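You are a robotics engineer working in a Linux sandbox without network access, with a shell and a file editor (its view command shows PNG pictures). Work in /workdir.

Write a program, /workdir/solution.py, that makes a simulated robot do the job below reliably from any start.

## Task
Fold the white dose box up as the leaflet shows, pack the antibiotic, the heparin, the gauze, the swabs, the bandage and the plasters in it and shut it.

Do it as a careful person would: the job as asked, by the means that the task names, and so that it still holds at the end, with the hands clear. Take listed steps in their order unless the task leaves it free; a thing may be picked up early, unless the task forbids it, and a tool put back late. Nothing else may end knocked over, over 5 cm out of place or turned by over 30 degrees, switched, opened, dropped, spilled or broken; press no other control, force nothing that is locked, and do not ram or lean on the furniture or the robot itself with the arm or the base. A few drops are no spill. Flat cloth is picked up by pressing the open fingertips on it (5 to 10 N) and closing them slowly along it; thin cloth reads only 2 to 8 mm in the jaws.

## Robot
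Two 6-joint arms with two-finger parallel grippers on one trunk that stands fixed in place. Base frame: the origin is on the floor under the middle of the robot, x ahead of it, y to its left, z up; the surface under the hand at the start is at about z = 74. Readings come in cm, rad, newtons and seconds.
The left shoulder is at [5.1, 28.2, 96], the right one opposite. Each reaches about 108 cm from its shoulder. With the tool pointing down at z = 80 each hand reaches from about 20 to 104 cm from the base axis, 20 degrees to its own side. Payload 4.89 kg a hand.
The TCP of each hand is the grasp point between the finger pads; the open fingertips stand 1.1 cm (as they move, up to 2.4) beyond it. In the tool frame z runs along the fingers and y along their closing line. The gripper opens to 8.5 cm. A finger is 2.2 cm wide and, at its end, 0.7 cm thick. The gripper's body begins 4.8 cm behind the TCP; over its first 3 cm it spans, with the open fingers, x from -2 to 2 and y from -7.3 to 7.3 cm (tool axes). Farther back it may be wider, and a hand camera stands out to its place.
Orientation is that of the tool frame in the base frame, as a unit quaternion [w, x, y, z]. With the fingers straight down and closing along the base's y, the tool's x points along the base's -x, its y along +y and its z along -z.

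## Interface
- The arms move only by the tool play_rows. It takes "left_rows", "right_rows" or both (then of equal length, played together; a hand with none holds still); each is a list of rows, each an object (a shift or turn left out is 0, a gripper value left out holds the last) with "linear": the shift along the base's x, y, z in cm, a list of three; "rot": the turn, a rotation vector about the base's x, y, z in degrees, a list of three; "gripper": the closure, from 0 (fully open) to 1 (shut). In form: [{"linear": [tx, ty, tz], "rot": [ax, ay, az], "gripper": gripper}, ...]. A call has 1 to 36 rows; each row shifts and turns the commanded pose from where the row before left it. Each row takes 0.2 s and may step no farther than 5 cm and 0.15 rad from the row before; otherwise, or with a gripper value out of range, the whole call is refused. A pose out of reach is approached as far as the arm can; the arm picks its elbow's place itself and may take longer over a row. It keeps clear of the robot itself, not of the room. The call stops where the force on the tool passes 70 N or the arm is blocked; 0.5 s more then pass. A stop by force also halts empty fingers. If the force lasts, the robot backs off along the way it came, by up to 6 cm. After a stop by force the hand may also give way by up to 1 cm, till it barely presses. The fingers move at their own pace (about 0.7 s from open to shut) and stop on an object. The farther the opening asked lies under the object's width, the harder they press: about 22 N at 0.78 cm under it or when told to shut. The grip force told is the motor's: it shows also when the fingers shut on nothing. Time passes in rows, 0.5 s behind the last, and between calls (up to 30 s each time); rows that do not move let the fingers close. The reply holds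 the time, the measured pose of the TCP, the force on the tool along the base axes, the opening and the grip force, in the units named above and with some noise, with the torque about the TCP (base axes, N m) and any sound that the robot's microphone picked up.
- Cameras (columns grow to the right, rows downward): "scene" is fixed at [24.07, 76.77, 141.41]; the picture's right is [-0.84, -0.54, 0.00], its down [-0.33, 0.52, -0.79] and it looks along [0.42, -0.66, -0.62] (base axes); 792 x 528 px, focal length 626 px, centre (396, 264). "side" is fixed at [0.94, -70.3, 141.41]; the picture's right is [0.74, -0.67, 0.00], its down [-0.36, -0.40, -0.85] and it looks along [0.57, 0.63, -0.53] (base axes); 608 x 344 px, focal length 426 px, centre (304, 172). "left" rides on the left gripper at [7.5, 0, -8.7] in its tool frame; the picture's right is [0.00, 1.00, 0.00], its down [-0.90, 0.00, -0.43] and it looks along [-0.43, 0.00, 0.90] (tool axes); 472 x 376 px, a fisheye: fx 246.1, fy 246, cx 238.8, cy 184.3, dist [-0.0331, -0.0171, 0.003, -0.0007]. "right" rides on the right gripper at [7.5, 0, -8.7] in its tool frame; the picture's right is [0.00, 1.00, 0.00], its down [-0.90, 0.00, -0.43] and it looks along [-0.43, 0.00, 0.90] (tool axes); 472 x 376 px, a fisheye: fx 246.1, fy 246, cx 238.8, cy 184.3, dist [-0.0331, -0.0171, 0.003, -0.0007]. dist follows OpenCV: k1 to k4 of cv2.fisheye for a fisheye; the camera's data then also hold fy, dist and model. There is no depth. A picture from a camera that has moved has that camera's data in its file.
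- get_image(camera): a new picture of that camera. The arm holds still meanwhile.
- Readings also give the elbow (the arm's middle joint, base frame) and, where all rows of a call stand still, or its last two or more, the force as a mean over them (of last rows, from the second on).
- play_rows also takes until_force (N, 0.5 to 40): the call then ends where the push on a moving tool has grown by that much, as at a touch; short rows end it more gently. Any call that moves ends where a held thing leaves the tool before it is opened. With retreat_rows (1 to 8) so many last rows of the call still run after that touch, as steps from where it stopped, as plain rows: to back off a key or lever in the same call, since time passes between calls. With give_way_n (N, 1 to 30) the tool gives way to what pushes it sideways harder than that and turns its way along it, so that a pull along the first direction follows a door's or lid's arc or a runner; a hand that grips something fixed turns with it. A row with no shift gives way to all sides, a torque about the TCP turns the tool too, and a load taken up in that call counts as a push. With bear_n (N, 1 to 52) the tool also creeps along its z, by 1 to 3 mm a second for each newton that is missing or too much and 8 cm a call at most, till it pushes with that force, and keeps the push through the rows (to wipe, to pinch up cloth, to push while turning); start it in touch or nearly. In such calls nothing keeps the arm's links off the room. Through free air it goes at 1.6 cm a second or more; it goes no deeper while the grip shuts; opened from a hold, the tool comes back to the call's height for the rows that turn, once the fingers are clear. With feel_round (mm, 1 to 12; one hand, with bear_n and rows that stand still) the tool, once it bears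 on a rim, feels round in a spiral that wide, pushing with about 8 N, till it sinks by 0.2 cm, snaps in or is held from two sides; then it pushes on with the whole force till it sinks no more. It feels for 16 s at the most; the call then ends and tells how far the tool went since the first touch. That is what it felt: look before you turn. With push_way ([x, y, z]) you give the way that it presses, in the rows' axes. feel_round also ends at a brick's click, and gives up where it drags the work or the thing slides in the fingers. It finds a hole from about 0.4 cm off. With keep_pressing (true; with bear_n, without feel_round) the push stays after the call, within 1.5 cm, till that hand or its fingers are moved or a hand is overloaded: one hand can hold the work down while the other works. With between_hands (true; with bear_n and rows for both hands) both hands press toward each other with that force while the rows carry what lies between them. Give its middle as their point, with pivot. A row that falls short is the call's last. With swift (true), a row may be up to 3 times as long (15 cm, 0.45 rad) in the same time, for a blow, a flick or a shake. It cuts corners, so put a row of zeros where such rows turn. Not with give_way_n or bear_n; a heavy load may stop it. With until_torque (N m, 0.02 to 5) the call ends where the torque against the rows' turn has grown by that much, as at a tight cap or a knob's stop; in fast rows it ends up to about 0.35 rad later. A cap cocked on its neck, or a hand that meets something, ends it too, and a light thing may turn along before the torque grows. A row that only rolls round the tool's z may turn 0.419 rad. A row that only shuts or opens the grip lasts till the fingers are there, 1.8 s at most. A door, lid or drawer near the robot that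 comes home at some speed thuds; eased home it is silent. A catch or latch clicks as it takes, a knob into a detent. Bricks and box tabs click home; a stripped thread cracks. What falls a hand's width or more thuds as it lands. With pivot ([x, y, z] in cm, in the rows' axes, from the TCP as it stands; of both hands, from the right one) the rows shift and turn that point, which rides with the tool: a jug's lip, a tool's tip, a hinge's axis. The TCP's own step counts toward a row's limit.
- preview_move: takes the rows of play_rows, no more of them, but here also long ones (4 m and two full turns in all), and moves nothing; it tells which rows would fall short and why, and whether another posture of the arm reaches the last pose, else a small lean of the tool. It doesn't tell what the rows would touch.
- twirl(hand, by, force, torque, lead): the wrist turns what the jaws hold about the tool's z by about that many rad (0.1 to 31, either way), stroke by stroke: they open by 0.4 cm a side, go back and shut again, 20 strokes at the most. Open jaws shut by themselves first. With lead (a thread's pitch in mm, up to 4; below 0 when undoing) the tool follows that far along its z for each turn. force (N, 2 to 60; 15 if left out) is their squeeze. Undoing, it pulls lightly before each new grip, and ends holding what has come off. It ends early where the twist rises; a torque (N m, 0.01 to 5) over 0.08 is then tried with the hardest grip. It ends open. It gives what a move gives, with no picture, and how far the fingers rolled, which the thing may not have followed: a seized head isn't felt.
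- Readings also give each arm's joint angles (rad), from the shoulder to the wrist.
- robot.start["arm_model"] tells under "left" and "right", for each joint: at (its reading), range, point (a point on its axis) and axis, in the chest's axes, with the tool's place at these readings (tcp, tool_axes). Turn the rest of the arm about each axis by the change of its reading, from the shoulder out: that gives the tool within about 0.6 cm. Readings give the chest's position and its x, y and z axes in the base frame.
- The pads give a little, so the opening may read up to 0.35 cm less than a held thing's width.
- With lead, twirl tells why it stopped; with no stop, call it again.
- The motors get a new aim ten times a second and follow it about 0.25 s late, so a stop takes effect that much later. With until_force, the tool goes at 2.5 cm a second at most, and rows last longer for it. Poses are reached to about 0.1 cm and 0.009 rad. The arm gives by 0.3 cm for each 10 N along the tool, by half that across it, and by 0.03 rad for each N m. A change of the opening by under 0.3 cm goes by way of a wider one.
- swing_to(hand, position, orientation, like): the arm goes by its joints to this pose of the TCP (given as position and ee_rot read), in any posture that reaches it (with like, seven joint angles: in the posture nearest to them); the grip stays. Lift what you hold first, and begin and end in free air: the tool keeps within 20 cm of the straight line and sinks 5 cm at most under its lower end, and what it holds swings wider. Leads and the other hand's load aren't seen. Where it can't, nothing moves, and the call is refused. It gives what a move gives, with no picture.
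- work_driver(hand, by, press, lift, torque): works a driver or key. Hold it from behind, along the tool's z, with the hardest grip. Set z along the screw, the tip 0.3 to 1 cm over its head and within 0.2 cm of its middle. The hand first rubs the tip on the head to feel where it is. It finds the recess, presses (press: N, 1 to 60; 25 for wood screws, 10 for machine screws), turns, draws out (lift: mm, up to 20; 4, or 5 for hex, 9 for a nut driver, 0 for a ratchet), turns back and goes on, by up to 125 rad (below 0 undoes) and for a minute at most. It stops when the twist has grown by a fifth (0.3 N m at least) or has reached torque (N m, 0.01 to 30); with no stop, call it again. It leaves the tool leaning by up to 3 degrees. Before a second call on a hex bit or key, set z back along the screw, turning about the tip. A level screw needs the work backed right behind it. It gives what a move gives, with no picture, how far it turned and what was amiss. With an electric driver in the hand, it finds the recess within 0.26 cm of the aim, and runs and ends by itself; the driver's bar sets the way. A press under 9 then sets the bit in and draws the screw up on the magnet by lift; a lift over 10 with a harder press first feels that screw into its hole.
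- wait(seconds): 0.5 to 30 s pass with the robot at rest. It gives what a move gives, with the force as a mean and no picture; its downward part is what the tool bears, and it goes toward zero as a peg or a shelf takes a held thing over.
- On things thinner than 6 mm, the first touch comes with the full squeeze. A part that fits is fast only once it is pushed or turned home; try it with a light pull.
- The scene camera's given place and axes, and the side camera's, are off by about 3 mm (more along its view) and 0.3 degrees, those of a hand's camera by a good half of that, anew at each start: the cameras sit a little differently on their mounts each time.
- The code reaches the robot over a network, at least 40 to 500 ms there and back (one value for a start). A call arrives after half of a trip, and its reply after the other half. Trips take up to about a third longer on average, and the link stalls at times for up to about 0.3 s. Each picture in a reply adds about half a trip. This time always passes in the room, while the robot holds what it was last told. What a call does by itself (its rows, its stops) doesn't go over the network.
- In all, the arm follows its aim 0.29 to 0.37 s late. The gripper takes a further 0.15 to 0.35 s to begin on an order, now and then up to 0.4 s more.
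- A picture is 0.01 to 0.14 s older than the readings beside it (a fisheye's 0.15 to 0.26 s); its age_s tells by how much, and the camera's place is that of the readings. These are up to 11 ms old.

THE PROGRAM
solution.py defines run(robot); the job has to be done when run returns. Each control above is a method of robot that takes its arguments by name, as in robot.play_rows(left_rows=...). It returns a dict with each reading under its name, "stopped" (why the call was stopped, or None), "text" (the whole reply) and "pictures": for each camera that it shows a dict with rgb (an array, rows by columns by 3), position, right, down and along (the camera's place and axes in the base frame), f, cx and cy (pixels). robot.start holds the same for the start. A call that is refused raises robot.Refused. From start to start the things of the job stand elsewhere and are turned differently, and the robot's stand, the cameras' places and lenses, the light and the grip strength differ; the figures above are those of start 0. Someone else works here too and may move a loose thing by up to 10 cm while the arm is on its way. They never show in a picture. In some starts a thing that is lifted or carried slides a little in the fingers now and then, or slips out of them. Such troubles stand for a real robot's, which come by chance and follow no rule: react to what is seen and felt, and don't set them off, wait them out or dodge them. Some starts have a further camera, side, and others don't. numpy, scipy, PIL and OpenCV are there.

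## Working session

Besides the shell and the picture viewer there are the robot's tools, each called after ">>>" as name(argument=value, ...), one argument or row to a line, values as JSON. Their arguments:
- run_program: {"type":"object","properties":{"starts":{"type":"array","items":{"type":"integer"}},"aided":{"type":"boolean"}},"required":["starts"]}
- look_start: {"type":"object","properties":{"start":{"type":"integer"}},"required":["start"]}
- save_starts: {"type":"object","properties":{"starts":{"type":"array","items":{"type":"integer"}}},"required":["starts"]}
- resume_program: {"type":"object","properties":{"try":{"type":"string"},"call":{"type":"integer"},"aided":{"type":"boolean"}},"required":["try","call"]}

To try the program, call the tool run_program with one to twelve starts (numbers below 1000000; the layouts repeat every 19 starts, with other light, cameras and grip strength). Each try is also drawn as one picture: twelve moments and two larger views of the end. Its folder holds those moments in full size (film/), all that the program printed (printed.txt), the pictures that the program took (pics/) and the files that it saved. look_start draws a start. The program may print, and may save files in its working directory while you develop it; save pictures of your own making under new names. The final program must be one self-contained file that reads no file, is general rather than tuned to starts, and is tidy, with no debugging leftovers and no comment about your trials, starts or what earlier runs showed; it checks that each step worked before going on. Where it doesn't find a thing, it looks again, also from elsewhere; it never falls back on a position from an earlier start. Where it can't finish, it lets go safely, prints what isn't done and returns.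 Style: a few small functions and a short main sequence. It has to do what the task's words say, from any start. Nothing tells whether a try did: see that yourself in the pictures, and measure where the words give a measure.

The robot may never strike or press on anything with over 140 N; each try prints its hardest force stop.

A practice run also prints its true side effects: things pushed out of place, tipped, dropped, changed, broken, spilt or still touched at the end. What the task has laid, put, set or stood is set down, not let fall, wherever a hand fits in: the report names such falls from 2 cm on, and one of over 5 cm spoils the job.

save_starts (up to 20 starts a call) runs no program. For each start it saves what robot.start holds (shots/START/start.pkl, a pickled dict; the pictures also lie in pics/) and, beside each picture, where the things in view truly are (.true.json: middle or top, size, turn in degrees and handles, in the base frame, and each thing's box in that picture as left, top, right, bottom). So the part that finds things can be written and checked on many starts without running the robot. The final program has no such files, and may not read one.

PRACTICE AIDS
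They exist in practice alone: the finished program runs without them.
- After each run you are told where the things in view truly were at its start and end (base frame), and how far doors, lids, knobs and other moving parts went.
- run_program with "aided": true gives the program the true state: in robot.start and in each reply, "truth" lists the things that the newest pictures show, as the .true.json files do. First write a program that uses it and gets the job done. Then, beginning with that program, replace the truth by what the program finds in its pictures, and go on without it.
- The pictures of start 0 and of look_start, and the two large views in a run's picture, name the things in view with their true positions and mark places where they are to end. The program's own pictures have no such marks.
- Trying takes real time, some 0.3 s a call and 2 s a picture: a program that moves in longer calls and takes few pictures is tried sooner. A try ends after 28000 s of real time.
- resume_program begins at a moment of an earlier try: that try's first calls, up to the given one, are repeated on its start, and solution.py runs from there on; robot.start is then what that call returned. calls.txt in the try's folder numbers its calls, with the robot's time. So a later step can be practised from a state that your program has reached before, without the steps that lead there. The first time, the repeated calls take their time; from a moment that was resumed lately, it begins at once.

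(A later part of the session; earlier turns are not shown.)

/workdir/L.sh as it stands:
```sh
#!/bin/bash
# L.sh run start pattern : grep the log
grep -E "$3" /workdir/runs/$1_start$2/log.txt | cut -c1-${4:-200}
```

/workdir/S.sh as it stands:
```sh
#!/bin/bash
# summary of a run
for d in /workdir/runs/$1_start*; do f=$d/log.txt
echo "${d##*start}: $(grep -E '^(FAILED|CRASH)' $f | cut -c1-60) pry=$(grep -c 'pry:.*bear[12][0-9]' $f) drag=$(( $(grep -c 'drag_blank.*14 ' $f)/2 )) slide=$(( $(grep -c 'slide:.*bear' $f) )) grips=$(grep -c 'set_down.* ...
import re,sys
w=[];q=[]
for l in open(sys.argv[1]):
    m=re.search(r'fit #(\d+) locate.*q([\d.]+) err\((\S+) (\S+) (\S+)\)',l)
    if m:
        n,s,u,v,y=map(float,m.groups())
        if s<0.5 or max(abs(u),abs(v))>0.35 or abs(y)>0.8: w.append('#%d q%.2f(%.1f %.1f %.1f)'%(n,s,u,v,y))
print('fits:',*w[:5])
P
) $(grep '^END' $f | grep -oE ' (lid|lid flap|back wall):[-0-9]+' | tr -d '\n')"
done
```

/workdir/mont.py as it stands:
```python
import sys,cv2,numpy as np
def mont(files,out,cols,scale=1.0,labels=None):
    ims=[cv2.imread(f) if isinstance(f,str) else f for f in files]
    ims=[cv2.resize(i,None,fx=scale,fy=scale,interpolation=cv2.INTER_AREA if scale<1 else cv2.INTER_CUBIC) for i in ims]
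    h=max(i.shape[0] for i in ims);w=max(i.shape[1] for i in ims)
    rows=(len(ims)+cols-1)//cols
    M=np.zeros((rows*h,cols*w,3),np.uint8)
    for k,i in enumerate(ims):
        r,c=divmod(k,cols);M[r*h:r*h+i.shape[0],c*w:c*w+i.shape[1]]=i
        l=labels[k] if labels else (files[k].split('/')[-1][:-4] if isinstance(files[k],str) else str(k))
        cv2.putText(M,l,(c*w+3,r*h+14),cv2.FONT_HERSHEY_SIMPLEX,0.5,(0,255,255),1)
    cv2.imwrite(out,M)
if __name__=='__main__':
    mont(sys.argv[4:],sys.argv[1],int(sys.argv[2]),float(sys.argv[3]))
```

```bash
cd /workdir && ./S.sh 046 && ./L.sh 046 10 "pry|curl|fit.*locate|FAILED|==" 220 | tail -60
```

```text
10: FAILED the inner wall does not come up pry=9 drag=3 slide=0 grips=0 tabs=0 reach= fits:  lid flap:0 lid:-0 back wall:0
2:  pry=7 drag=3 slide=0 grips=7 tabs=5 reach= fits:  lid flap:88 lid:92 back wall:90
3:  pry=7 drag=2 slide=4 grips=7 tabs=5 reach= fits:  back wall:88 lid flap:86 lid:94
4:  pry=6 drag=2 slide=2 grips=7 tabs=4 reach= fits:  lid flap:87 lid:93 back wall:88
7:  pry=6 drag=1 slide=0 grips=7 tabs=5 reach= fits:  lid flap:87 lid:93 back wall:88
8:  pry=6 drag=3 slide=2 grips=7 tabs=5 reach=#156seat_tabs:902.rise  fits: #180 q0.07(-0.8 0.6 -12.3)  lid flap:86 lid:94 back wall:88
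== find the blank #0 
== make room #15 
== fold the sides up #47 {'left': [0.132, 0.015, -0.071, -0.0, -0.001, 0.001], 'right': [-0.074, 0.047, -0.066, 0.001, -0.002, 0.003]}
   fit #53 locate:429 (70.0 6.2 2.3) q0.92 err(0.20 0.11 -0.1) 
#54 79.5 pry:740 l(18.51 1.43 0.40) F(0.4 -0.6 0.2) o0.00 | err(0.10 0.11 -0.2)  
#55 81.2 pry:741.bear5 l(18.45 1.39 0.03) F(-2.0 0.4 6.1) o0.00 | err(0.10 0.11 -0.2)  
#56 83.8 pry:745.bear16 l(17.39 1.46 0.04) F(15.2 -1.5 3.4) o0.00 | err(0.10 0.11 -0.2)  
#57 88.1 pry:747 l(15.60 1.52 4.10) F(11.9 0.9 6.5) o0.00 | err(0.10 0.01 -0.2) ls50 
   fit #63 locate:429 (70.0 6.3 2.3) q0.92 err(0.11 0.05 -0.1) ls83 lbe-4 lfe-4
#64 104.9 pry:740 l(-18.33 1.43 0.44) F(-0.1 0.4 -1.0) o0.00 | err(0.11 0.05 -0.1) ls83 lbe-4 
#65 106.7 pry:741.bear5 l(-18.27 1.42 -0.48) F(-0.7 -0.1 0.8) o0.00 | err(0.11 0.05 -0.1) ls83 lbe-4 
#66 107.8 pry:744 l(-18.29 1.60 0.13) F(0.3 0.2 -0.1) o0.00 | err(0.11 0.05 -0.1) ls83 lbe-4 
#67 110.4 pry:745.bear16 l(-17.47 1.62 0.10) F(-14.9 -0.6 3.0) o0.00 | err(-0.09 0.06 -0.0) ls83 rbe1 lbe-4 
#68 114.7 pry:747 l(-15.52 1.70 4.09) F(-11.6 1.6 6.2) o0.00 | err(-0.29 0.07 0.2) rs47 ls83 lbe-4 rbe1 
#72 128.9 pry:740 l(-18.26 1.69 0.36) F(0.5 0.4 -0.3) o0.00 | err(-0.29 0.07 0.2) rs23 ls83 rbe1 lbe-4 
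#73 130.7 pry:741.bear5 l(-18.26 1.66 -0.58) F(-0.2 0.2 -0.1) o0.00 | err(-0.29 0.07 0.2) rs23 ls83 rbe1 lbe-4 
#74 131.6 pry:744 l(-18.36 1.57 0.13) F(-0.1 -0.1 0.0) o0.00 | err(-0.29 0.07 0.2) rs23 ls83 rbe1 lbe-4 
#75 134.2 pry:745.bear18 l(-16.77 1.57 0.27) F(-18.4 2.5 7.1) o0.00 | err(-0.29 0.07 0.3) rs25 ls83 rbe1 lbe-4 
#76 138.5 pry:747 l(-14.61 1.68 3.86) F(-4.0 -0.4 0.2) o0.00 | err(-0.29 0.07 0.3) rs61 ls83 lbe-4 rbe1 
   fit #82 locate:429 (70.5 6.2 2.0) q0.85 err(0.19 0.04 -0.0) ls83 rs80 lbe-4 lfe-4
== fold the front ears in #82 
   fit #91 locate:429 (70.4 6.3 2.1) q0.94 err(0.08 0.08 0.0) lbe-4 ls83 rs80 lfe-4
== fold the front wall and roll it in #97 
   fit #100 locate:429 (70.5 6.2 2.1) q0.94 err(0.17 0.01 -0.2) lbe-4 ls83 rs80 lfe88 rfe90
#101 199.2 pry:740 l(-0.46 22.67 0.51) F(-0.5 0.6 -1.0) o0.01 | err(0.17 0.01 -0.1) lbe-4 ls83 rs80 
#102 200.9 pry:741.bear5 l(-0.53 22.65 0.02) F(-3.1 0.8 8.5) o0.01 | err(0.17 0.01 -0.1) lbe-4 ls83 rs80 
#103 203.5 pry:745.bear16 l(-0.39 21.76 0.02) F(-1.4 12.9 7.4) o0.01 | err(0.08 0.11 -0.2) lbe-4 ls83 rs80 
#104 208.3 pry:747 l(-0.45 19.29 4.56) F(-0.9 11.0 9.0) o0.01 | err(0.08 0.21 -0.1) iw37 wt20 lbe-4 ls83 rfe90 
#105 210.6 curl_inner_wall:835 l(-0.16 22.16 1.12) F(-0.2 -0.4 -0.3) o0.01 | err(0.08 0.21 -0.1) iw15 wt6 lbe-4 ls83 rs80 
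#106 212.8 curl_inner_wall:837.bear6 l(-0.07 21.42 1.13) F(0.8 4.5 1.7) o0.01 | err(0.08 0.21 -0.1) iw15 wt6 lbe-4 ls83 rs80 
#107 216.3 curl_inner_wall:839 l(-0.18 15.03 3.25) F(0.0 0.9 2.1) o0.01 | err(0.08 0.21 -0.1) iw107 wt16 lfe88 rfe90 lbe-4 ls83 
#108 218.9 curl_inner_wall:841 l(0.03 19.88 7.86) F(-0.3 0.1 -0.2) o0.01 | err(0.08 0.21 -0.1) iw55 wt7 lbe-4 ls83 rs80 
#109 221.2 pry:740 l(-0.57 22.65 0.56) F(0.4 -0.5 -0.3) o0.01 | err(0.08 0.21 -0.1) iw55 wt7 lbe-4 ls83 rs80 
#110 223.0 pry:741.bear5 l(-0.45 22.67 0.03) F(-0.8 0.5 5.4) o0.01 | err(0.08 0.21 -0.1) iw55 wt7 lbe-4 ls83 rs80 
#111 225.5 pry:745.bear17 l(-0.39 20.85 0.04) F(-1.1 4.7 7.1) o0.01 | err(0.08 0.21 -0.1) iw55 wt7 lbe-4 ls83 rs80 
#112 230.3 pry:747 l(-0.53 18.44 4.10) F(0.1 0.4 -0.1) o0.01 | err(0.08 0.21 -0.0) iw60 wt7 fw2 rfe90 lbe-4 ls83 
#113 231.8 curl_inner_wall:846 l(-0.54 21.53 6.12) F(0.2 0.8 -0.1) o0.01 | err(0.08 0.21 -0.1) iw55 wt7 lbe-4 ls83 rs80 
#114 233.6 pry:740 l(-0.68 22.65 0.43) F(0.1 0.8 0.9) o0.01 | err(0.08 0.21 -0.1) iw55 wt7 lbe-4 ls83 rs80 
#115 235.3 pry:741.bear5 l(-0.68 22.64 0.00) F(-3.0 1.2 8.1) o0.01 | err(0.08 0.21 -0.1) iw55 wt7 lbe-4 ls83 rs80 
#116 237.9 pry:745.bear18 l(-0.55 20.74 0.02) F(1.0 3.0 4.8) o0.01 | err(0.08 0.21 -0.1) iw55 wt7 lbe-4 ls83 rs80 
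#117 242.6 pry:747 l(-0.75 18.39 4.09) F(0.0 0.8 0.1) o0.01 | err(-0.02 0.21 -0.3) iw61 wt7 fw2 rfe90 lbe-4 ls83 
#118 244.2 curl_inner_wall:846 l(-0.63 21.46 6.16) F(-0.4 -0.4 0.9) o0.01 | err(-0.02 0.21 -0.3) iw55 wt7 lbe-4 ls83 rs80 
#119 245.8 pry:740 l(-0.75 22.62 0.46) F(-0.6 0.6 -0.1) o0.01 | err(-0.02 0.21 -0.3) iw55 wt7 lbe-4 ls83 rs80 
#120 247.5 pry:741.bear5 l(-0.63 22.64 0.02) F(0.1 0.1 7.0) o0.01 | err(-0.02 0.21 -0.3) iw55 wt7 lbe-4 ls83 rs80 
#121 250.1 pry:745.bear20 l(-0.58 20.28 0.03) F(0.0 3.1 5.3) o0.01 | err(-0.02 0.21 -0.3) iw55 wt7 lbe-4 ls83 rs80 
#122 254.8 pry:747 l(-0.73 17.96 4.16) F(0.2 1.5 -1.2) o0.01 | err(-0.02 0.21 -0.3) iw64 wt8 fw3 rfe90 lbe-4 ls83 
#123 256.4 curl_inner_wall:846 l(-0.73 21.02 6.18) F(0.5 -0.5 -0.7) o0.01 | err(-0.02 0.21 -0.2) iw55 wt7 lbe-4 ls83 rs80 
#124 257.9 pry:740 l(-0.54 22.60 0.46) F(-1.0 0.1 0.4) o0.01 | err(-0.02 0.21 -0.2) iw55 wt7 lbe-4 ls83 rs80 
#125 259.7 pry:741.bear5 l(-0.54 22.68 0.01) F(-3.4 1.0 7.4) o0.01 | err(-0.02 0.21 -0.2) iw55 wt7 lbe-4 ls83 rs80 
#126 262.2 pry:745.bear22 l(-0.47 20.36 0.02) F(-0.8 3.6 7.2) o0.01 | err(-0.02 0.21 -0.2) iw55 wt7 lbe-4 ls83 rs80 
#127 267.0 pry:747 l(-0.61 18.01 4.06) F(-0.5 1.1 0.2) o0.01 | err(-0.02 0.21 -0.3) iw64 wt8 fw3 rfe90 lbe-4 ls83 
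#128 268.5 curl_inner_wall:846 l(-0.60 20.93 6.13) F(0.0 0.6 0.4) o0.01 | err(-0.02 0.21 -0.3) iw55 wt7 lbe-4 ls83 rs80 
#129 270.1 pry:740 l(-0.74 22.80 0.37) F(-0.1 0.0 0.6) o0.01 | err(-0.02 0.21 -0.3) iw55 wt7 lbe-4 ls83 rs80 
#130 271.8 pry:741.bear5 l(-0.66 22.77 0.02) F(0.7 0.1 4.5) o0.01 | err(-0.02 0.21 -0.3) iw55 wt7 lbe-4 ls83 rs80 
#131 274.4 pry:745.bear18 l(-0.65 20.74 0.01) F(-0.6 3.9 6.0) o0.01 | err(-0.02 0.21 -0.3) iw55 wt7 lbe-4 ls83 rs80 
#132 279.2 pry:747 l(-0.73 18.46 4.17) F(-0.5 1.3 -0.4) o0.01 | err(-0.02 0.21 -0.3) iw60 wt7 fw2 rfe90 lbe-4 ls83 
#133 280.9 curl_inner_wall:846 l(-0.84 21.46 6.20) F(-0.8 0.4 0.4) o0.01 | err(-0.02 0.21 -0.3) iw55 wt7 lbe-4 ls83 rs80 
FAILED the inner wall does not come up
```

View /workdir/runs/046_start4/film.png

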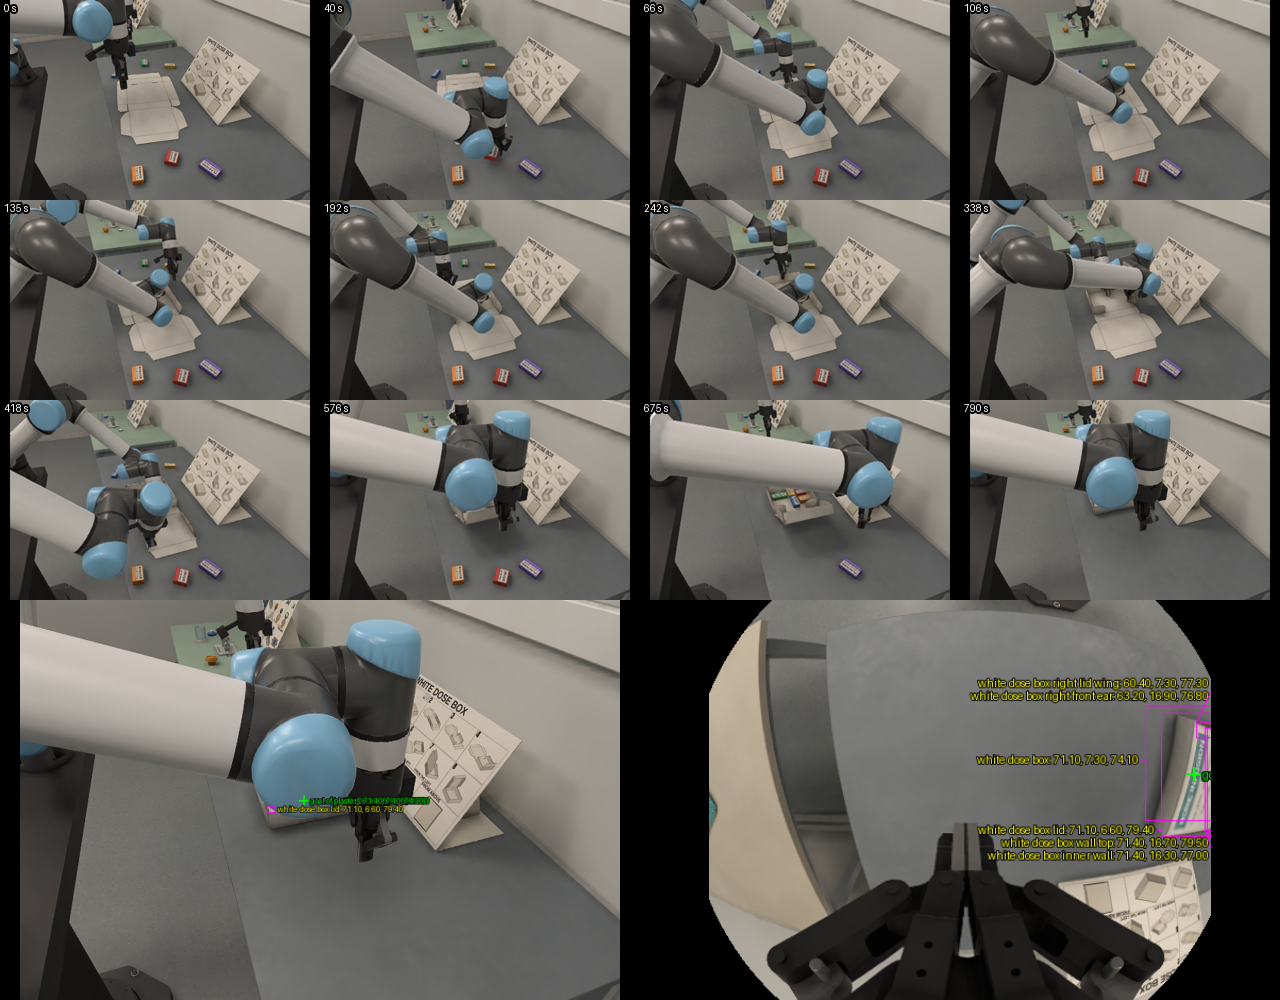

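```bash
cd /workdir && sed -n '/^#14[0-9] /,/^#19[0-9] /p' runs/046_start8/log.txt | cut -c1-250 | head -70
```

```text
#140 292.8 roll_inner_wall:879.bear24 l(-0.01 6.32 1.23) F(0.6 -5.5 6.8) o0.01 | err(-0.02 0.06 0.0) iw119 fw90 wt42 rfe90 lfe90 lbe-6 ls87 
#141 295.2 roll_inner_wall:884.bear12 l(-0.12 7.02 0.94) F(0.3 -6.5 -3.0) o0.01 | err(-0.02 0.06 -0.2) iw124 fw90 wt46 rfe90 lfe90 lbe-6 ls87 
#142 297.7 roll_inner_wall:885.bear18 l(-0.16 7.87 0.82) F(1.7 -14.7 -6.5) o0.01 | err(-0.02 -0.04 -0.2) iw122 fw91 wt57 rfe90 lfe90 lbe-6 ls88 
#143 299.5 roll_inner_wall:886.bear16 l(-0.22 7.95 0.86) F(0.0 -15.4 -7.8) o0.01 | err(-0.02 -0.14 -0.2) iw121 fw91 wt58 rfe90 lfe90 lbe-6 ls88 
#144 302.0 roll_inner_wall:887.hold_down25 l(-0.11 7.95 0.42) F(-6.9 -10.2 24.6) o0.01 | err(-0.02 -0.14 -0.2) iw120 fw90 wt59 rfe90 lfe90 lbe-6 ls88 
#145 304.5 locate:426.rise r(0.07 -5.24 9.87) F(0.1 -0.3 0.1) o0.00 | err(-0.21 -0.34 -0.2) iw120 fw90 wt59 rfe90 lfe90 rs88 ls88 
#146 305.7 locate:426.rise r(0.09 -5.22 12.06) F(0.7 -0.5 0.1) o0.00 | err(-0.21 -0.34 -0.1) iw120 fw90 wt59 rfe90 lfe90 rs88 ls88 
#147 308.2 locate:428.look r(2.72 -23.91 18.98) F(0.7 0.1 0.3) o0.00 | err(-0.21 -0.34 -0.2) iw120 fw90 wt59 rfe90 lfe90 rs88 ls88 
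   fit #148 locate:429 (65.3 8.5 -2.1) q0.72 err(0.09 0.25 -0.3) iw120 fw90 wt59 rfe90 lfe90 rs88 ls88
#149 312.0 seat_tabs:897 r(-8.88 9.13 7.22) F(-0.3 0.6 0.3) o0.00 | err(0.09 0.25 -0.2) iw120 fw90 wt59 rfe90 lfe90 rs88 ls88 
#150 314.2 seat_tabs:899.bear8 r(-8.89 9.13 6.65) F(-1.0 -1.5 8.6) o0.00 | err(0.09 0.25 -0.2) iw120 fw90 wt59 rfe90 lfe90 rs88 ls88 
#151 316.4 seat_tabs:899.bear16 r(-8.88 9.14 6.64) F(-1.8 -3.1 15.9) o0.00 | err(0.09 0.25 -0.2) iw119 fw90 wt60 rfe90 lfe90 rs88 ls88 
#152 318.7 seat_tabs:899.bear26 r(-8.89 9.14 6.59) F(-2.8 -4.0 25.3) o0.00 | err(0.09 0.25 -0.2) iw113 fw90 wt67 rfe90 lfe90 rs88 ls88 
#153 321.0 seat_tabs:899.bear36 r(-8.87 9.12 6.39) F(-3.0 -5.8 35.3) o0.00 | err(0.09 0.25 -0.2) iw101 fw90 wt79 rfe90 lfe90 rs89 ls89 
#154 323.2 seat_tabs:899.bear44 r(-8.87 9.14 6.38) F(-2.2 -7.3 42.2) o0.00 | err(0.09 0.15 -0.2) iw100 fw90 wt80 rfe90 lfe90 rs89 ls89 !! heard: click, click
#155 324.4 seat_tabs:902.rise r(-8.97 9.24 6.59) F(0.1 -0.2 0.4) o0.00 | err(0.09 0.15 -0.2) iw100 fw90 wt80 rfe90 lfe90 rs89 ls89 
#156 325.5 seat_tabs:902.rise r(-9.02 9.09 8.86) F(-0.9 -0.7 -0.1) o0.00 | err(0.09 0.15 -0.2) iw100 fw90 wt80 rfe90 lfe90 rs89 ls89 !! right hand out of reach, approached as far as the arm can: row 1 (row 1: the arm would meet the other arm; short b
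#157 327.1 seat_tabs:903 r(-12.75 -0.06 9.92) F(-0.3 -0.2 0.0) o0.00 | err(0.09 0.15 -0.2) iw100 fw90 wt80 rfe90 lfe90 rs89 ls89 
#158 329.3 fold_front:914 r(-0.04 -21.82 16.11) F(-0.1 -0.6 -0.6) o0.00 | err(0.09 0.15 -0.1) iw100 fw90 wt80 rfe90 lfe90 rs89 ls89 
#159 331.0 fold_front:915 l(-0.17 6.46 11.56) F(-0.2 -0.3 -0.5) o0.01 | err(0.10 -0.05 -0.2) wt79 iw100 fw90 rfe90 lfe90 rs89 ls89 
== fold the back ears in #159 
#160 335.4 locate:428.look l(2.46 -0.06 18.71) F(0.9 0.6 -0.8) o0.01 | err(0.10 -0.05 -0.2) wt79 ls89 iw100 fw90 lfe90 
   fit #161 locate:429 (65.1 8.5 -2.1) q0.82 err(-0.06 -0.11 -0.2) wt79 ls89 iw100 fw90 lfe90
#162 339.5 pin:720 l(-0.02 1.90 7.06) F(-0.6 -0.0 0.1) o0.01 | err(-0.06 -0.11 -0.3) wt79 iw100 fw90 rfe90 lfe90 rs89 ls89 
#163 342.7 pin:721 l(-0.09 2.00 1.06) F(-0.1 0.1 0.2) o0.01 | err(-0.06 -0.11 -0.3) iw100 fw90 wt79 rfe90 lfe90 rs89 ls89 
#164 345.2 pin:722.hold_down45 l(-0.07 1.99 0.86) F(-12.4 0.7 45.0) o0.01 | err(-0.06 -0.11 -0.1) iw100 fw90 wt79 rfe90 lfe90 rs89 ls89 
#165 346.8 locate:428.look r(2.40 -24.09 19.03) F(-0.3 0.3 1.0) o0.00 | err(-0.06 -0.11 -0.1) iw100 fw90 wt79 rfe90 lfe90 rs89 ls89 
   fit #166 locate:429 (65.3 8.8 -2.2) q0.74 err(0.14 0.18 -0.2) iw100 fw90 wt79 rfe90 lfe90 rs89 ls89
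#167 353.6 fold_ear:800 r(-11.15 -6.49 2.98) F(0.0 -0.6 0.0) o5.03 | err(0.04 0.18 -0.4) rbe148 iw100 fw90 wt79 rs89 rfe90 lfe90 ls89 
#168 356.6 fold_ear:801 r(-10.42 -5.57 2.94) F(-4.3 -2.1 -0.4) o1.75 g3 | err(0.04 0.18 -0.4) rbe164 iw100 fw90 rs90 wt79 rfe90 lfe90 ls89 
#169 357.9 fold_ear:803 r(-10.31 -5.51 4.42) F(-0.2 1.1 1.0) o2.19 | err(-0.06 0.28 -0.7) iw101 rbe93 fw90 wt78 rs91 rfe90 lfe90 ls89 !! stopped in row 3 (right hand): the held thing left the tool; the commanded pose is now the measured one
#170 363.5 fold_ear:800 r(11.03 -6.75 3.03) F(-4.3 -8.1 -0.1) o4.99 | err(-1.63 0.29 -13.0) iw101 lbe-7 fw90 wt78 rfe90 ls88 lfe90 
#171 366.5 fold_ear:801 r(10.45 -5.55 3.07) F(-0.1 0.6 0.8) o1.95 | err(-1.63 0.29 -13.0) iw101 fw90 lbe-7 wt78 ls88 rfe90 lfe90 
#172 368.2 fold_ear:803 r(10.23 -5.49 10.94) F(-0.2 0.2 -0.2) o1.95 | err(-1.63 0.29 -13.0) iw101 fw90 wt78 rfe90 lfe90 rs91 ls88 lbe-7 
== crease the wings and the flap #172 
#173 371.4 crease_lid:927 r(6.10 -36.03 13.96) F(-0.9 -0.4 -0.1) o1.95 | err(-1.63 0.29 -13.0) iw101 fw90 wt78 rfe90 lfe90 rs91 ls88 rbe90 
#174 373.0 pin:719.rise l(-0.08 1.64 9.79) F(0.1 0.0 -0.2) o0.01 | err(-0.96 0.06 -13.2) wt78 iw101 fw90 rfe90 lfe90 rs91 ls88 
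#175 374.3 pin:719.rise l(-0.21 1.59 12.04) F(0.6 -0.9 0.5) o0.01 | err(-0.96 0.06 -13.2) wt78 iw101 fw90 rfe90 lfe90 rs91 ls88 
#176 377.9 pin:720 l(-0.07 -25.94 7.13) F(-1.1 -0.1 0.5) o0.01 | err(-0.96 0.06 -13.3) rbe90 lbe-7 rs91 
#177 381.2 pin:721 l(-0.04 -25.94 1.13) F(-0.5 0.6 0.1) o0.01 | err(-0.96 0.06 -13.3) rbe90 lbe-7 rs91 
#178 383.6 pin:722.hold_down50 l(0.01 -25.94 0.39) F(-11.3 6.5 50.1) o0.01 | err(-0.94 0.16 -13.3) rbe90 lbe-7 rs91 
#179 386.1 locate:428.look r(2.48 -35.06 14.84) F(-0.7 0.9 -0.4) o0.01 | err(-0.94 0.16 -13.3) rbe90 lbe-7 rs91 
   fit #180 locate:429 (65.4 9.2 -1.2) q0.07 err(-0.85 0.55 -12.3) rbe90 lbe-7 rs91
   fit #180 locate:431 (66.4 9.0 11.0) q0.65 err(0.15 0.21 -0.1) rbe90 lbe-7 rs91
#181 388.2 pin:719.rise l(-7.13 -25.41 9.38) F(0.6 -0.3 0.5) o0.01 | err(0.13 0.11 -0.1) rbe90 lbe-7 rs91 
#182 389.4 pin:719.rise l(-7.08 -25.29 12.01) F(0.5 1.7 0.1) o0.01 | err(0.13 0.11 -0.1) rbe90 lbe-7 rs91 
#183 391.1 pin:720 l(0.09 -25.93 6.99) F(0.4 0.0 0.2) o0.01 | err(0.13 0.11 -0.1) lbe-7 rbe90 ls89 
#184 394.3 pin:721 l(-0.02 -25.96 1.19) F(0.2 0.4 0.6) o0.01 | err(0.13 0.11 -0.1) lbe-7 rbe90 rs91 
#185 396.7 pin:722.hold_down50 l(0.01 -25.97 0.40) F(-11.9 7.7 50.0) o0.01 | err(0.04 0.13 -0.0) lbe-7 rbe90 rs91 
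#186 398.6 locate:428.look r(2.41 -35.12 14.84) F(0.3 0.8 0.0) o0.01 | err(0.04 0.13 -0.0) lbe-7 rbe90 rs91 
   fit #187 locate:429 (66.3 9.1 11.1) q0.78 err(-0.08 0.19 0.1) lbe-7 rbe90 rs91
#188 401.6 pry:740 r(17.04 -26.57 0.59) F(-0.1 0.8 -0.1) o0.01 | err(-0.08 0.19 0.1) lbe-7 rbe90 
#189 403.4 pry:741.bear5 r(17.10 -26.59 0.02) F(0.7 -0.0 0.4) o0.01 | err(-0.08 0.19 0.1) lbe-7 rbe90 
#190 406.0 pry:745.bear16 r(16.30 -26.57 0.04) F(15.6 1.5 1.3) o0.01 | err(-0.08 0.19 0.1) lbe-7 rbe90 
```

```bash
cd /workdir && for s in 2 3 4 7 8; do echo "-- $s"; grep -E "^==|curl_inner_wall:839|crease:7[0-9]*.wait" runs/046_start$s/log.txt | cut -c1-150 | grep -vE "find the|make room"; done | head -90
```

```text
-- 2
== fold the sides up #77 {'left': [0.143, 0.121, 0.215, -0.001, 0.001, -0.001], 'right': [0.199, 0.074, 0.189, -0.0, 0.003, -0.002]}
#89 141.1 crease:765.wait l(8.95 0.45 2.75) F(8.9 1.8 4.8) o0.02 r(0.16 -1.06 0.39) F(-10.4 -1.1 51.0) o0.00 | err(-0.01 0.11 0.0) ls144 lfe-22 lbe-22
#100 166.9 crease:765.wait l(-8.78 0.47 3.05) F(-1.8 1.6 6.7) o0.02 r(0.59 -1.10 0.39) F(0.2 -0.3 50.1) o0.00 | err(-0.47 0.12 0.2) rs138 rfe-8 ls84 r
== fold the front ears in #104 
== fold the front wall and roll it in #119 
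#129 235.3 curl_inner_wall:839 l(-0.10 14.96 3.26) F(0.3 2.8 3.7) o0.00 | err(-0.12 0.26 0.1) iw110 wt13 rfe90 lfe90 ls84 lbe-8 
== fold the back ears in #161 
== crease the wings and the flap #174 
#188 379.6 crease:765.wait l(0.01 -26.30 0.40) F(-11.1 5.1 50.0) o0.00 r(7.91 -25.44 0.94) F(2.6 -0.8 2.3) o0.00 | err(0.06 0.23 -0.1) llw172 lbe89 rb
#199 403.6 crease:765.wait l(0.42 -26.34 0.41) F(-3.5 2.7 48.2) o0.00 r(-8.02 -25.55 1.18) F(0.8 -0.4 0.3) o0.00 | err(-0.42 0.20 0.2) rlw19 llw99 rbe
#207 424.1 crease:765.wait l(0.56 -26.34 0.40) F(1.9 0.3 49.3) o0.00 r(-8.09 -25.38 1.20) F(-2.7 0.7 3.3) o0.00 | err(-0.52 0.19 0.0) rlw166 llw99 rbe
#222 457.9 crease:765.wait l(-0.25 -19.06 0.36) F(-9.3 6.0 48.9) o0.00 r(0.50 -31.83 2.83) F(-0.3 -3.0 1.7) o0.00 | err(-0.03 0.09 -0.2) lf138 rbe89 l
== fold the back wall up #223 
== pack the box #237 
== shut the lid #334 
-- 3
== fold the sides up #64 {'left': [-0.029, 0.034, -0.197, -0.001, -0.001, 0.002], 'right': [0.011, 0.251, 0.056, -0.002, -0.0, -0.001]}
#76 119.8 crease:765.wait l(8.88 0.40 2.69) F(9.4 3.1 5.0) o0.00 r(-0.24 -1.05 0.40) F(-10.3 -2.9 49.7) o0.01 | err(0.04 0.05 -0.2) ls145 lfe-23 lbe-2
#93 158.0 crease:765.wait l(-8.83 0.51 2.89) F(-4.9 0.7 6.5) o0.00 r(0.37 -1.16 0.41) F(3.6 0.9 50.3) o0.01 | err(-0.54 0.09 0.2) rs138 rfe-8 ls84 rbe
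== fold the front ears in #97 
== fold the front wall and roll it in #112 
#122 228.5 curl_inner_wall:839 l(-0.20 15.04 3.52) F(-0.4 2.0 2.7) o0.01 | err(-0.04 0.19 -0.2) iw105 wt16 rfe89 lfe92 ls84 lbe-9 
== fold the back ears in #154 
== crease the wings and the flap #167 
#181 373.8 crease:765.wait l(-0.11 -26.18 0.41) F(-11.1 6.4 50.0) o0.00 r(8.10 -25.34 0.93) F(3.6 -0.7 3.8) o0.01 | err(-0.17 0.23 0.0) llw172 lbe89 r
#191 398.5 crease:765.wait l(0.25 -26.19 0.40) F(-0.3 3.3 49.1) o0.00 r(-7.88 -25.39 1.09) F(-1.7 -0.8 2.1) o0.01 | err(-0.44 0.23 -0.1) rlw168 llw99 
#206 433.8 crease:765.wait l(-0.02 -19.08 0.38) F(-8.2 7.0 50.0) o0.00 r(0.43 -31.77 2.76) F(-0.5 -2.7 2.2) o0.01 | err(-0.04 0.10 -0.6) lf139 rbe90 l
== fold the back wall up #207 
== pack the box #221 
== shut the lid #341 
-- 4
== fold the sides up #64 {'left': [0.148, 0.128, 0.143, -0.002, 0.001, 0.002], 'right': [-0.03, 0.017, -0.128, 0.001, 0.0, -0.002]}
#76 132.7 crease:765.wait l(8.99 0.42 2.74) F(8.8 0.2 6.4) o0.01 r(0.01 -1.08 0.39) F(-10.4 -4.6 48.5) o0.00 | err(0.08 -0.08 -0.0) ls143 lfe-20 lbe-1
#86 159.1 crease:765.wait l(-8.87 0.50 2.93) F(-6.3 2.3 6.0) o0.01 r(0.35 -1.10 0.39) F(-1.3 -2.4 50.1) o0.00 | err(-0.32 -0.05 -0.1) rs140 rfe-12 ls8
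== fold the front ears in #90 
== fold the front wall and roll it in #105 
#114 231.8 curl_inner_wall:839 l(-0.06 15.10 3.26) F(0.1 2.0 2.1) o0.00 | err(-0.01 0.13 -0.1) iw110 wt12 rfe90 lfe91 ls84 lbe-6 
== fold the back ears in #144 
== crease the wings and the flap #157 
#171 380.0 crease:765.wait l(-0.15 -26.00 0.40) F(-11.9 4.8 51.4) o0.01 r(7.94 -25.37 0.92) F(3.5 -0.3 3.3) o0.00 | err(0.01 0.20 -0.1) llw172 lbe89 r
#181 404.6 crease:765.wait l(0.17 -26.02 0.40) F(-5.6 3.4 50.6) o0.01 r(-7.98 -25.38 1.11) F(-3.0 0.3 3.5) o0.00 | err(-0.19 0.28 -0.2) rlw168 llw100 
#196 440.7 crease:765.wait l(-0.10 -18.92 0.37) F(-7.3 4.2 49.1) o0.01 r(0.55 -31.86 2.81) F(0.2 -2.6 2.0) o0.00 | err(0.15 0.17 -0.4) lf138 rbe89 lbe
== fold the back wall up #197 
== pack the box #211 
== shut the lid #320 
-- 7
== fold the sides up #51 {'left': [0.009, 0.105, 0.376, -0.002, 0.001, -0.001], 'right': [0.105, 0.116, -0.099, 0.0, 0.001, -0.001]}
#63 114.3 crease:765.wait l(9.07 0.39 2.83) F(7.8 -1.0 5.0) o0.00 r(0.02 -0.98 0.39) F(-12.0 -0.5 51.1) o0.00 | err(-0.06 0.10 0.1) ls142 lfe-17 lbe-1
#73 141.1 crease:765.wait l(-8.92 0.54 2.90) F(-4.5 2.6 5.7) o0.00 r(0.33 -1.00 0.38) F(-1.5 0.3 50.6) o0.00 | err(-0.34 0.20 0.4) rs139 rfe-10 ls83 r
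== fold the front ears in #77 
== fold the front wall and roll it in #92 
#101 213.4 curl_inner_wall:839 l(0.01 15.10 3.33) F(-0.1 1.6 1.2) o0.00 | err(-0.14 0.32 -0.0) iw105 wt16 rfe89 lfe88 rs81 
== fold the back ears in #133 
== crease the wings and the flap #146 
#160 369.1 crease:765.wait l(0.17 -26.32 0.40) F(-9.9 5.0 48.8) o0.01 r(8.05 -25.36 0.88) F(2.9 -0.3 4.4) o0.00 | err(-0.07 0.22 0.2) llw172 lbe90 rbe
#170 394.0 crease:765.wait l(0.44 -26.33 0.39) F(-2.4 2.6 49.6) o0.01 r(-7.86 -25.44 1.05) F(-1.6 -0.9 2.1) o0.00 | err(-0.36 0.19 0.2) rlw170 llw100 
#185 430.4 crease:765.wait l(-0.03 -19.16 0.39) F(-9.3 6.7 50.9) o0.01 r(0.58 -31.97 2.86) F(0.4 -2.3 1.5) o0.00 | err(-0.03 0.20 -0.1) lf136 rbe89 lb
== fold the back wall up #186 
== pack the box #200 
== shut the lid #312 
-- 8
== fold the sides up #77 {'left': [0.142, 0.116, 0.11, -0.001, 0.0, 0.001], 'right': [0.014, 0.093, -0.311, -0.0, 0.001, -0.001]}
#89 157.9 crease:765.wait l(8.98 0.42 2.73) F(6.5 1.8 6.1) o0.00 r(-0.05 -0.68 0.38) F(-9.0 -2.6 49.5) o0.00 | err(0.06 0.00 -0.2) ls143 lfe-19 lbe-19
#100 185.3 crease:765.wait l(-8.68 0.36 3.04) F(-3.0 0.8 7.9) o0.00 r(0.34 -0.72 0.41) F(1.0 -3.5 51.2) o0.00 | err(-0.36 -0.00 0.1) rs140 rfe-11 ls83
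== fold the front ears in #104 
== fold the front wall and roll it in #119 
#128 257.1 curl_inner_wall:839 l(-0.09 15.11 3.32) F(-1.8 1.5 2.9) o0.01 | err(-0.03 0.16 -0.1) iw111 wt12 rfe88 lfe90 lbe-6 ls84 
== fold the back ears in #159 
== crease the wings and the flap #172 
#193 417.7 crease:765.wait l(0.09 -26.07 0.40) F(-7.7 6.5 49.4) o0.01 r(7.94 -25.31 1.00) F(1.9 0.1 2.9) o0.01 | err(-0.06 0.29 0.1) llw171 lbe-7 rbe9
#203 442.5 crease:765.wait l(0.30 -26.15 0.38) F(-2.5 4.0 50.0) o0.01 r(-8.00 -25.37 1.12) F(-3.3 0.8 3.0) o0.01 | err(-0.08 0.33 -0.2) rlw169 llw99 l
#218 478.7 crease:765.wait l(-0.02 -19.09 0.40) F(-9.0 5.5 50.2) o0.01 r(0.56 -31.75 2.77) F(-0.8 -2.2 1.4) o0.01 | err(0.06 0.29 -0.2) lf141 rbe90 rl
== fold the back wall up #219 
== pack the box #233 
== shut the lid #358 
```

```bash
cd /workdir && grep -h "^END" runs/046_start8/log.txt | cut -c1-900; echo; grep -c "left the tool" runs/04[456]_start*/log.txt; grep "left the tool" runs/04[456]_start*/log.txt | cut -c1-150; echo; grep -hE "fold_ear:[0-9]+ " runs/04[456]_start*/log.txt | awk 'NR%3==2' | sed -E 's/\| err\([^)]*\)//' | cut -c1-100 | awk '{$1="";$2="";$3="";print}' | cut -c1-62 | paste - - 
```

```text
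END {'antibiotic': ([67.3, 13.2, 75.4], 0), 'heparin': ([68.9, 5.2, 75.3], 0), 'gauze': ([60.7, 11.1, 75.3], 0), 'swabs': ([73.1, 13.5, 75.4], 0), 'bandage': ([74.3, 6.9, 75.5], 0), 'plasters': ([62.2, 4.4, 75.2], 0)} right front ear:90 inner wall:101 wall top:78 front wall:90 left lid wing:99 lid flap:86 lid:94 right side:91 left front ear:90 right lid wing:90 back wall:88 left side:88 right back ear:90 left back ear:-36

runs/044_start0/log.txt:1
runs/044_start16/log.txt:0
runs/044_start5/log.txt:0
runs/044_start6/log.txt:0
runs/045_start1/log.txt:0
runs/045_start2/log.txt:0
runs/045_start3/log.txt:0
runs/045_start4/log.txt:0
runs/045_start5/log.txt:0
runs/045_start6/log.txt:0
runs/046_start10/log.txt:0
runs/046_start2/log.txt:0
runs/046_start3/log.txt:0
runs/046_start4/log.txt:0
runs/046_start7/log.txt:0
runs/046_start8/log.txt:2
runs/044_start0/log.txt:#276 581.8 put_in:981 l(-3.86 10.94 7.71) F(-0.1 1.0 -0.9) o0.00 | err(-0.21 0.11 0.3) wt78 iw102 fw90 rfe90 lfe90 rs90 ls90 r
runs/046_start8/log.txt:#169 357.9 fold_ear:803 r(-10.31 -5.51 4.42) F(-0.2 1.1 1.0) o2.19 | err(-0.06 0.28 -0.7) iw101 rbe93 fw90 wt78 rs91 rfe90 lfe
runs/046_start8/log.txt:#261 574.4 put_in:988 l(-1.39 12.40 7.55) F(-0.3 0.9 0.6) o2.80 | err(0.20 0.01 0.1) wt78 fw90 iw101 rfe90 lfe90 rs91 ls89 lf8

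   l(-10.34 5.48 2.94) F(-0.3 -0.2 0.8) o1.90 rfe162 rs88 lbe-	   l(10.36 5.61 2.96) F(2.1 2.6 -0.3) o1.92 lfe161 ls91 lbe-4 
   r(-10.44 -5.50 3.00) F(-1.2 -1.6 -0.2) o1.91 rbe162 iw100 f	   r(10.41 -5.52 3.06) F(1.9 -2.2 -0.2) o2.00 lbe161 iw101 fw9
   l(-10.53 5.60 2.86) F(0.3 -0.1 0.4) o1.91 rfe162 rs88 ls82	   l(10.43 5.63 3.07) F(0.7 0.6 0.3) o1.92 lfe162 ls89 rs81
   r(-10.39 -5.64 2.98) F(-1.2 -0.3 0.4) o1.96 rbe161 iw100 fw	   r(10.48 -5.69 3.08) F(0.9 -1.4 0.5) o1.93 lbe162 iw100 fw90
   l(-10.44 5.52 2.80) F(0.7 0.7 0.5) o1.92 rfe162 rs89 ls84 l	   l(10.42 5.49 2.90) F(0.9 -0.0 0.3) o1.95 lfe162 ls88 rs81 l
   r(-10.48 -5.52 3.04) F(-0.7 -1.7 -0.9) o1.94 rbe162 iw98 fw	   r(10.44 -5.62 2.90) F(-0.6 0.1 0.4) o1.96 lbe162 iw99 fw90 
   l(-10.37 5.51 3.00) F(-0.3 0.1 0.3) o1.89 rfe162 rs88 ls84 	   l(10.48 5.60 3.03) F(0.9 0.3 -0.4) o1.96 lfe161 ls90 lbe-9 
   r(-10.31 -5.70 2.90) F(0.4 0.1 -0.1) o1.89 rbe162 iw100 fw9	   r(10.57 -5.69 2.98) F(2.1 -1.8 -0.3) o2.00 lbe161 iw100 fw9
   l(-10.44 5.58 3.01) F(-0.7 0.2 1.7) o1.97 rfe161 rs89 ls84 	   l(10.35 5.58 3.02) F(0.8 0.6 1.0) o1.85 lfe162 ls90 rs82 lb
   r(-10.43 -5.63 2.96) F(-2.5 -2.3 -0.4) o1.95 rbe161 iw100 f	   r(10.35 -5.77 2.96) F(3.6 -2.4 0.3) o1.95 lbe161 iw101 fw90
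   l(-10.31 5.61 3.08) F(-1.8 0.7 -1.1) o1.87 rfe161 rs90 ls84	   l(10.45 5.51 3.04) F(0.2 -1.5 -0.1) o1.93 lfe161 ls89 rs81 
   r(-10.34 -5.64 2.99) F(-2.6 -1.8 0.0) o1.95 rbe161 iw100 fw	   r(10.42 -5.64 2.94) F(4.3 -3.2 -0.6) o1.99 lbe161 iw101 fw9
   l(-10.21 5.56 3.10) F(-0.9 0.2 0.3) o1.78 rfe163 rs94 ls83 	   l(10.54 5.46 2.94) F(1.3 0.2 -0.2) o1.49 lfe166 ls91 rs80 l
   r(-10.36 -5.49 3.05) F(-1.8 -1.0 0.3) o1.96 rbe162 iw100 fw	   r(10.52 -5.70 3.00) F(-0.3 -0.2 -0.5) o1.90 lbe162 iw101 fw
   l(-10.49 5.57 2.83) F(0.0 1.1 0.4) o1.96 rfe162 rs88 ls84 l	   l(10.39 5.48 2.93) F(0.4 -1.3 -1.4) o1.96 lfe162 ls89 rs81 
   r(-10.41 -5.53 3.09) F(0.2 -1.5 0.0) o1.98 rbe162 iw98 fw90	   r(10.41 -5.59 3.05) F(0.9 -0.3 -0.7) o1.98 lbe161 iw99 fw90
   l(-10.44 5.55 3.00) F(-0.9 0.6 0.7) o1.90 rfe162 rs86 ls84 	   l(10.47 5.56 3.02) F(1.4 0.1 0.4) o1.95 lfe161 ls92 lbe-9 r
   r(-10.36 -5.61 2.92) F(0.6 -0.3 -0.4) o1.92 rbe163 iw100 fw	   r(10.54 -5.76 3.02) F(2.8 -2.0 0.1) o1.99 lbe160 iw100 fw90
   l(-10.37 5.48 3.04) F(0.2 -0.3 -0.8) o1.36 rfe168 rs96 lbe-	   l(10.35 5.57 2.99) F(0.1 -0.4 0.6) o1.96 lfe161 ls88 lbe-4 
   l(-10.36 5.58 2.98) F(-0.4 1.0 0.2) o1.84 rfe162 rs89 ls84 	   l(10.33 5.55 2.99) F(1.8 -0.4 0.6) o1.91 g1 lfe162 ls93 lbe
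   r(-10.40 -5.44 3.00) F(-2.2 -2.3 1.0) o1.91 g2 rbe162 iw98 	   r(10.47 -5.57 3.09) F(0.0 -0.4 0.1) o1.97 lbe162 iw99 fw90 
   l(-10.26 5.48 3.01) F(-1.9 -1.7 1.0) o1.80 g1 rfe162 rs92 l	   l(10.54 5.61 2.95) F(0.6 -1.2 0.4) o1.84 lfe162 ls89 lbe-9 
   r(-10.36 -5.67 2.99) F(-2.0 -2.8 -0.2) o1.97 g1 rbe161 iw98	   r(10.44 -5.44 2.93) F(3.2 -2.9 0.2) o1.92 lbe162 iw99 fw90 
   l(-10.46 5.51 3.00) F(-0.9 1.2 -0.1) o1.90 rfe162 rs89 ls83	   l(10.32 5.55 3.03) F(1.3 1.3 1.1) o1.70 g2 lfe163 ls92 lbe-
   r(-10.38 -5.57 3.00) F(-2.3 -2.2 0.4) o1.96 g2 rbe161 iw100	   r(10.46 -5.65 2.98) F(1.3 -1.7 -0.8) o1.96 lbe161 iw101 fw9
   l(-10.42 5.46 2.94) F(0.0 0.2 -0.1) o1.88 rfe162 rs88 ls83 	   l(10.30 5.68 2.92) F(1.1 0.1 0.8) o1.94 g1 lfe161 ls93 lbe-
   r(-10.38 -5.51 2.96) F(-1.8 -1.9 0.2) o1.94 rbe162 iw99 fw9	   r(10.39 -5.74 3.04) F(3.4 -1.9 0.0) o1.93 g2 lbe161 iw100 f
   l(-10.36 5.58 2.98) F(-1.3 0.8 -0.2) o2.00 rfe161 rs90 lbe-	   l(10.22 5.53 3.09) F(1.3 1.8 -0.3) o1.72 g1 lfe164 ls94 lbe
   r(-10.42 -5.57 2.94) F(-4.3 -2.1 -0.4) o1.75 g3 rbe164 iw10	   r(10.45 -5.55 3.07) F(-0.1 0.6 0.8) o1.95 iw101 fw90 lbe-7 
```

```bash
cd /workdir && cat vw.py && grep -h "!!" runs/046_start*/log.txt | sed -E 's/.*!! //' | sed -E 's/[0-9.]+/N/g' | cut -c1-140 | sort | uniq -c | sort -rn | head -20
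```

```text
import pickle,glob,sys
exec(open('/workdir/prog.py').read())
from mont import mont
def V_(run,start,n):
    d=pickle.load(open(f'/workdir/runs/{run}_start{start}/view_{n:04d}.pkl','rb')); v=View(d['hand'],d['pic'],d['gains'],d['mount']); v.d=d; v.n=n; return v
def allv(run,start): return [V_(run,start,int(f[-8:-4])) for f in sorted(glob.glob(f'/workdir/runs/{run}_start{start}/view_*.pkl'))]
def bgr(a): return np.ascontiguousarray(np.clip(a,0,255).astype(np.uint8)[:,:,::-1])
if __name__=='__main__':
    vs=[V_(sys.argv[1],*map(int,a.split(':'))) for a in sys.argv[4:]]
    mont([bgr(v.rgb) for v in vs],'/workdir/v/a.png',int(sys.argv[2]),float(sys.argv[3]),sys.argv[4:])
     20 stopped in row N (right hand): F
     19 stopped in row N (left hand): F
      5 heard: click, click
      1 stopped in row N (right hand): the held thing left the tool; the commanded pose is now the measured one
      1 stopped in row N (left hand): the held thing left the tool; the commanded pose is now the measured one
      1 right hand out of reach, approached as far as the arm can: row N (row N: the arm would meet the other arm; short by N cm and N rad)
```

```bash
cd /workdir && sed -n '/^#25[2-9] /,/^#28[5-9] /p' runs/046_start8/log.txt | sed -E 's/\| err\([^)]*\).*(!!|$)/\1/' | cut -c1-130; grep -hE "put_in:[0-9]+ " runs/046_start*/log.txt | grep -oE "o[0-9.]+ g[0-9]+" | sort | uniq -c | awk '{printf "%s×%s %s; ", $1,$2,$3}'
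```

```text
#253 559.6 sight_pack:476 l(-3.84 30.20 21.95) F(0.4 -0.1 -0.5) o0.00 
#254 561.8 sight_pack:479.look l(0.18 36.81 20.96) F(0.3 0.5 -0.2) o0.00 
   pack #255 heparin (57.4 38.1 68) err(0.07 -0.02 -1)
#256 564.2 pick:559 l(-3.49 30.49 3.36) F(0.7 0.2 0.4) o4.79 
#257 566.3 pick:560 l(-3.80 30.35 0.18) F(0.5 -0.3 0.2) o4.79 
#258 568.5 pick:561 l(-3.66 30.26 0.29) F(-0.2 0.5 0.7) o3.21 g10 
#259 569.9 pick:562 l(-3.72 30.26 3.45) F(-0.7 -0.3 -0.1) o3.21 g10 
#260 571.4 put_in:985 l(-3.61 30.39 7.72) F(0.2 0.5 -0.4) o3.17 g9 
#261 574.4 put_in:988 l(-1.39 12.40 7.55) F(-0.3 0.9 0.6) o2.80 
#262 576.0 pack_box:1007.rise l(-1.29 12.35 21.93) F(0.5 -0.3 0.2) o2.80 
#263 578.0 locate:428.look l(2.52 0.04 22.79) F(0.0 0.2 0.0) o0.01 
   fit #264 locate:429 (66.9 9.0 11.2) q0.89 err(0.18 -0.02 -0.0) wt78 lf80 ls89 iw101 fw90 lfe90 rs91 rfe90
   pack #264 heparin None None
#265 581.1 survey:454.look l(-5.19 12.39 31.96) F(0.5 -0.1 -0.6) o0.01 r(-12.76 -27.01 31.87) F(-0.3 0.6 0.5) o0.00 
#268 584.4 survey:454.look l(14.69 30.71 32.12) F(1.2 1.1 0.1) o0.01 r(-1.50 -51.60 31.90) F(0.5 0.0 0.7) o0.00 
#271 587.3 sight_pack:476 l(-2.66 21.19 21.52) F(-0.1 0.0 1.1) o0.01 
#272 589.5 sight_pack:479.look l(1.23 27.45 21.19) F(0.6 -0.6 0.0) o0.01 
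   pack #273 heparin (60.8 28.5 25) err(0.08 0.06 -0)
#274 592.6 pick:559 l(-1.97 20.28 3.41) F(-0.3 0.1 0.7) o4.79 
#275 594.7 pick:560 l(-2.25 20.23 0.21) F(-1.0 0.5 0.9) o4.79 
#276 596.9 pick:561 l(-2.27 20.33 0.33) F(0.1 -0.0 -0.4) o3.16 g10 
#277 598.4 pick:562 l(-2.24 20.22 3.44) F(0.2 0.3 0.4) o3.16 g9 
#278 600.4 put_in:985 l(-2.18 20.26 7.56) F(0.7 0.5 -0.6) o3.16 g10 
#279 603.9 put_in:988 l(0.82 -4.23 7.49) F(-0.4 -0.5 0.6) o3.16 g10 
#280 604.9 set_down:572 l(1.00 -4.15 3.58) F(-0.4 0.7 0.1) o3.16 g11 
#281 607.2 set_down:573 l(1.08 -4.14 1.11) F(0.3 -0.5 1.0) o3.16 g11 
#282 608.9 release:546 l(1.09 -4.13 1.11) F(-1.1 -0.3 1.2) o4.35 
#283 610.9 release:547.rise l(1.05 -4.32 21.05) F(-0.0 0.5 0.7) o4.35 
#284 614.6 locate:428.look l(2.49 0.13 22.91) F(0.9 0.0 0.4) o0.00 
   fit #285 locate:429 (66.9 9.0 11.2) q0.90 err(0.21 -0.05 0.2) wt78 ls89 iw101 fw90 lfe90 rs91 rfe90 rbe90
   pack #285 heparin (68.9 5.2 -79) err(0.23 -0.00 -0)
#286 617.2 sight_pack:476 l(12.27 21.56 21.94) F(0.3 1.0 0.9) o0.00 
2×o3.13 g14; 2×o3.14 g9; 2×o3.16 g10; 2×o3.16 g15; 2×o3.17 g17; 1×o3.17 g9; 1×o3.55 g13; 1×o3.55 g14; 2×o3.56 g19; 3×o3.57 g10; 1×o3.57 g17; 1×o3.57 g18; 1×o3.57 g9; 2×o3.89 g16; 1×o3.90 g14; 2×o3.94 g12; 2×o3.95 g9; 1×o3.96 g14; 1×o4.00 g10; 1×o4.00 g9; 1×o4.11 g12; 1×o4.11 g13; 2×o4.13 g15; 2×o4.14 g9; 1×o4.15 g16; 1×o4.15 g17; 2×o4.16 g9; 1×o4.43 g10; 2×o4.43 g14; 1×o4.43 g9; 1×o4.44 g11; 1×o4.44 g12; 1×o4.45 g10; 1×o4.45 g9; 2×o4.46 g16; 1×o4.73 g16; 1×o4.73 g17; 2×o4.75 g14; 2×o4.76 g12; 2×o4.76 g9; 1×o4.77 g10; 1×o4.77 g9; 
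```

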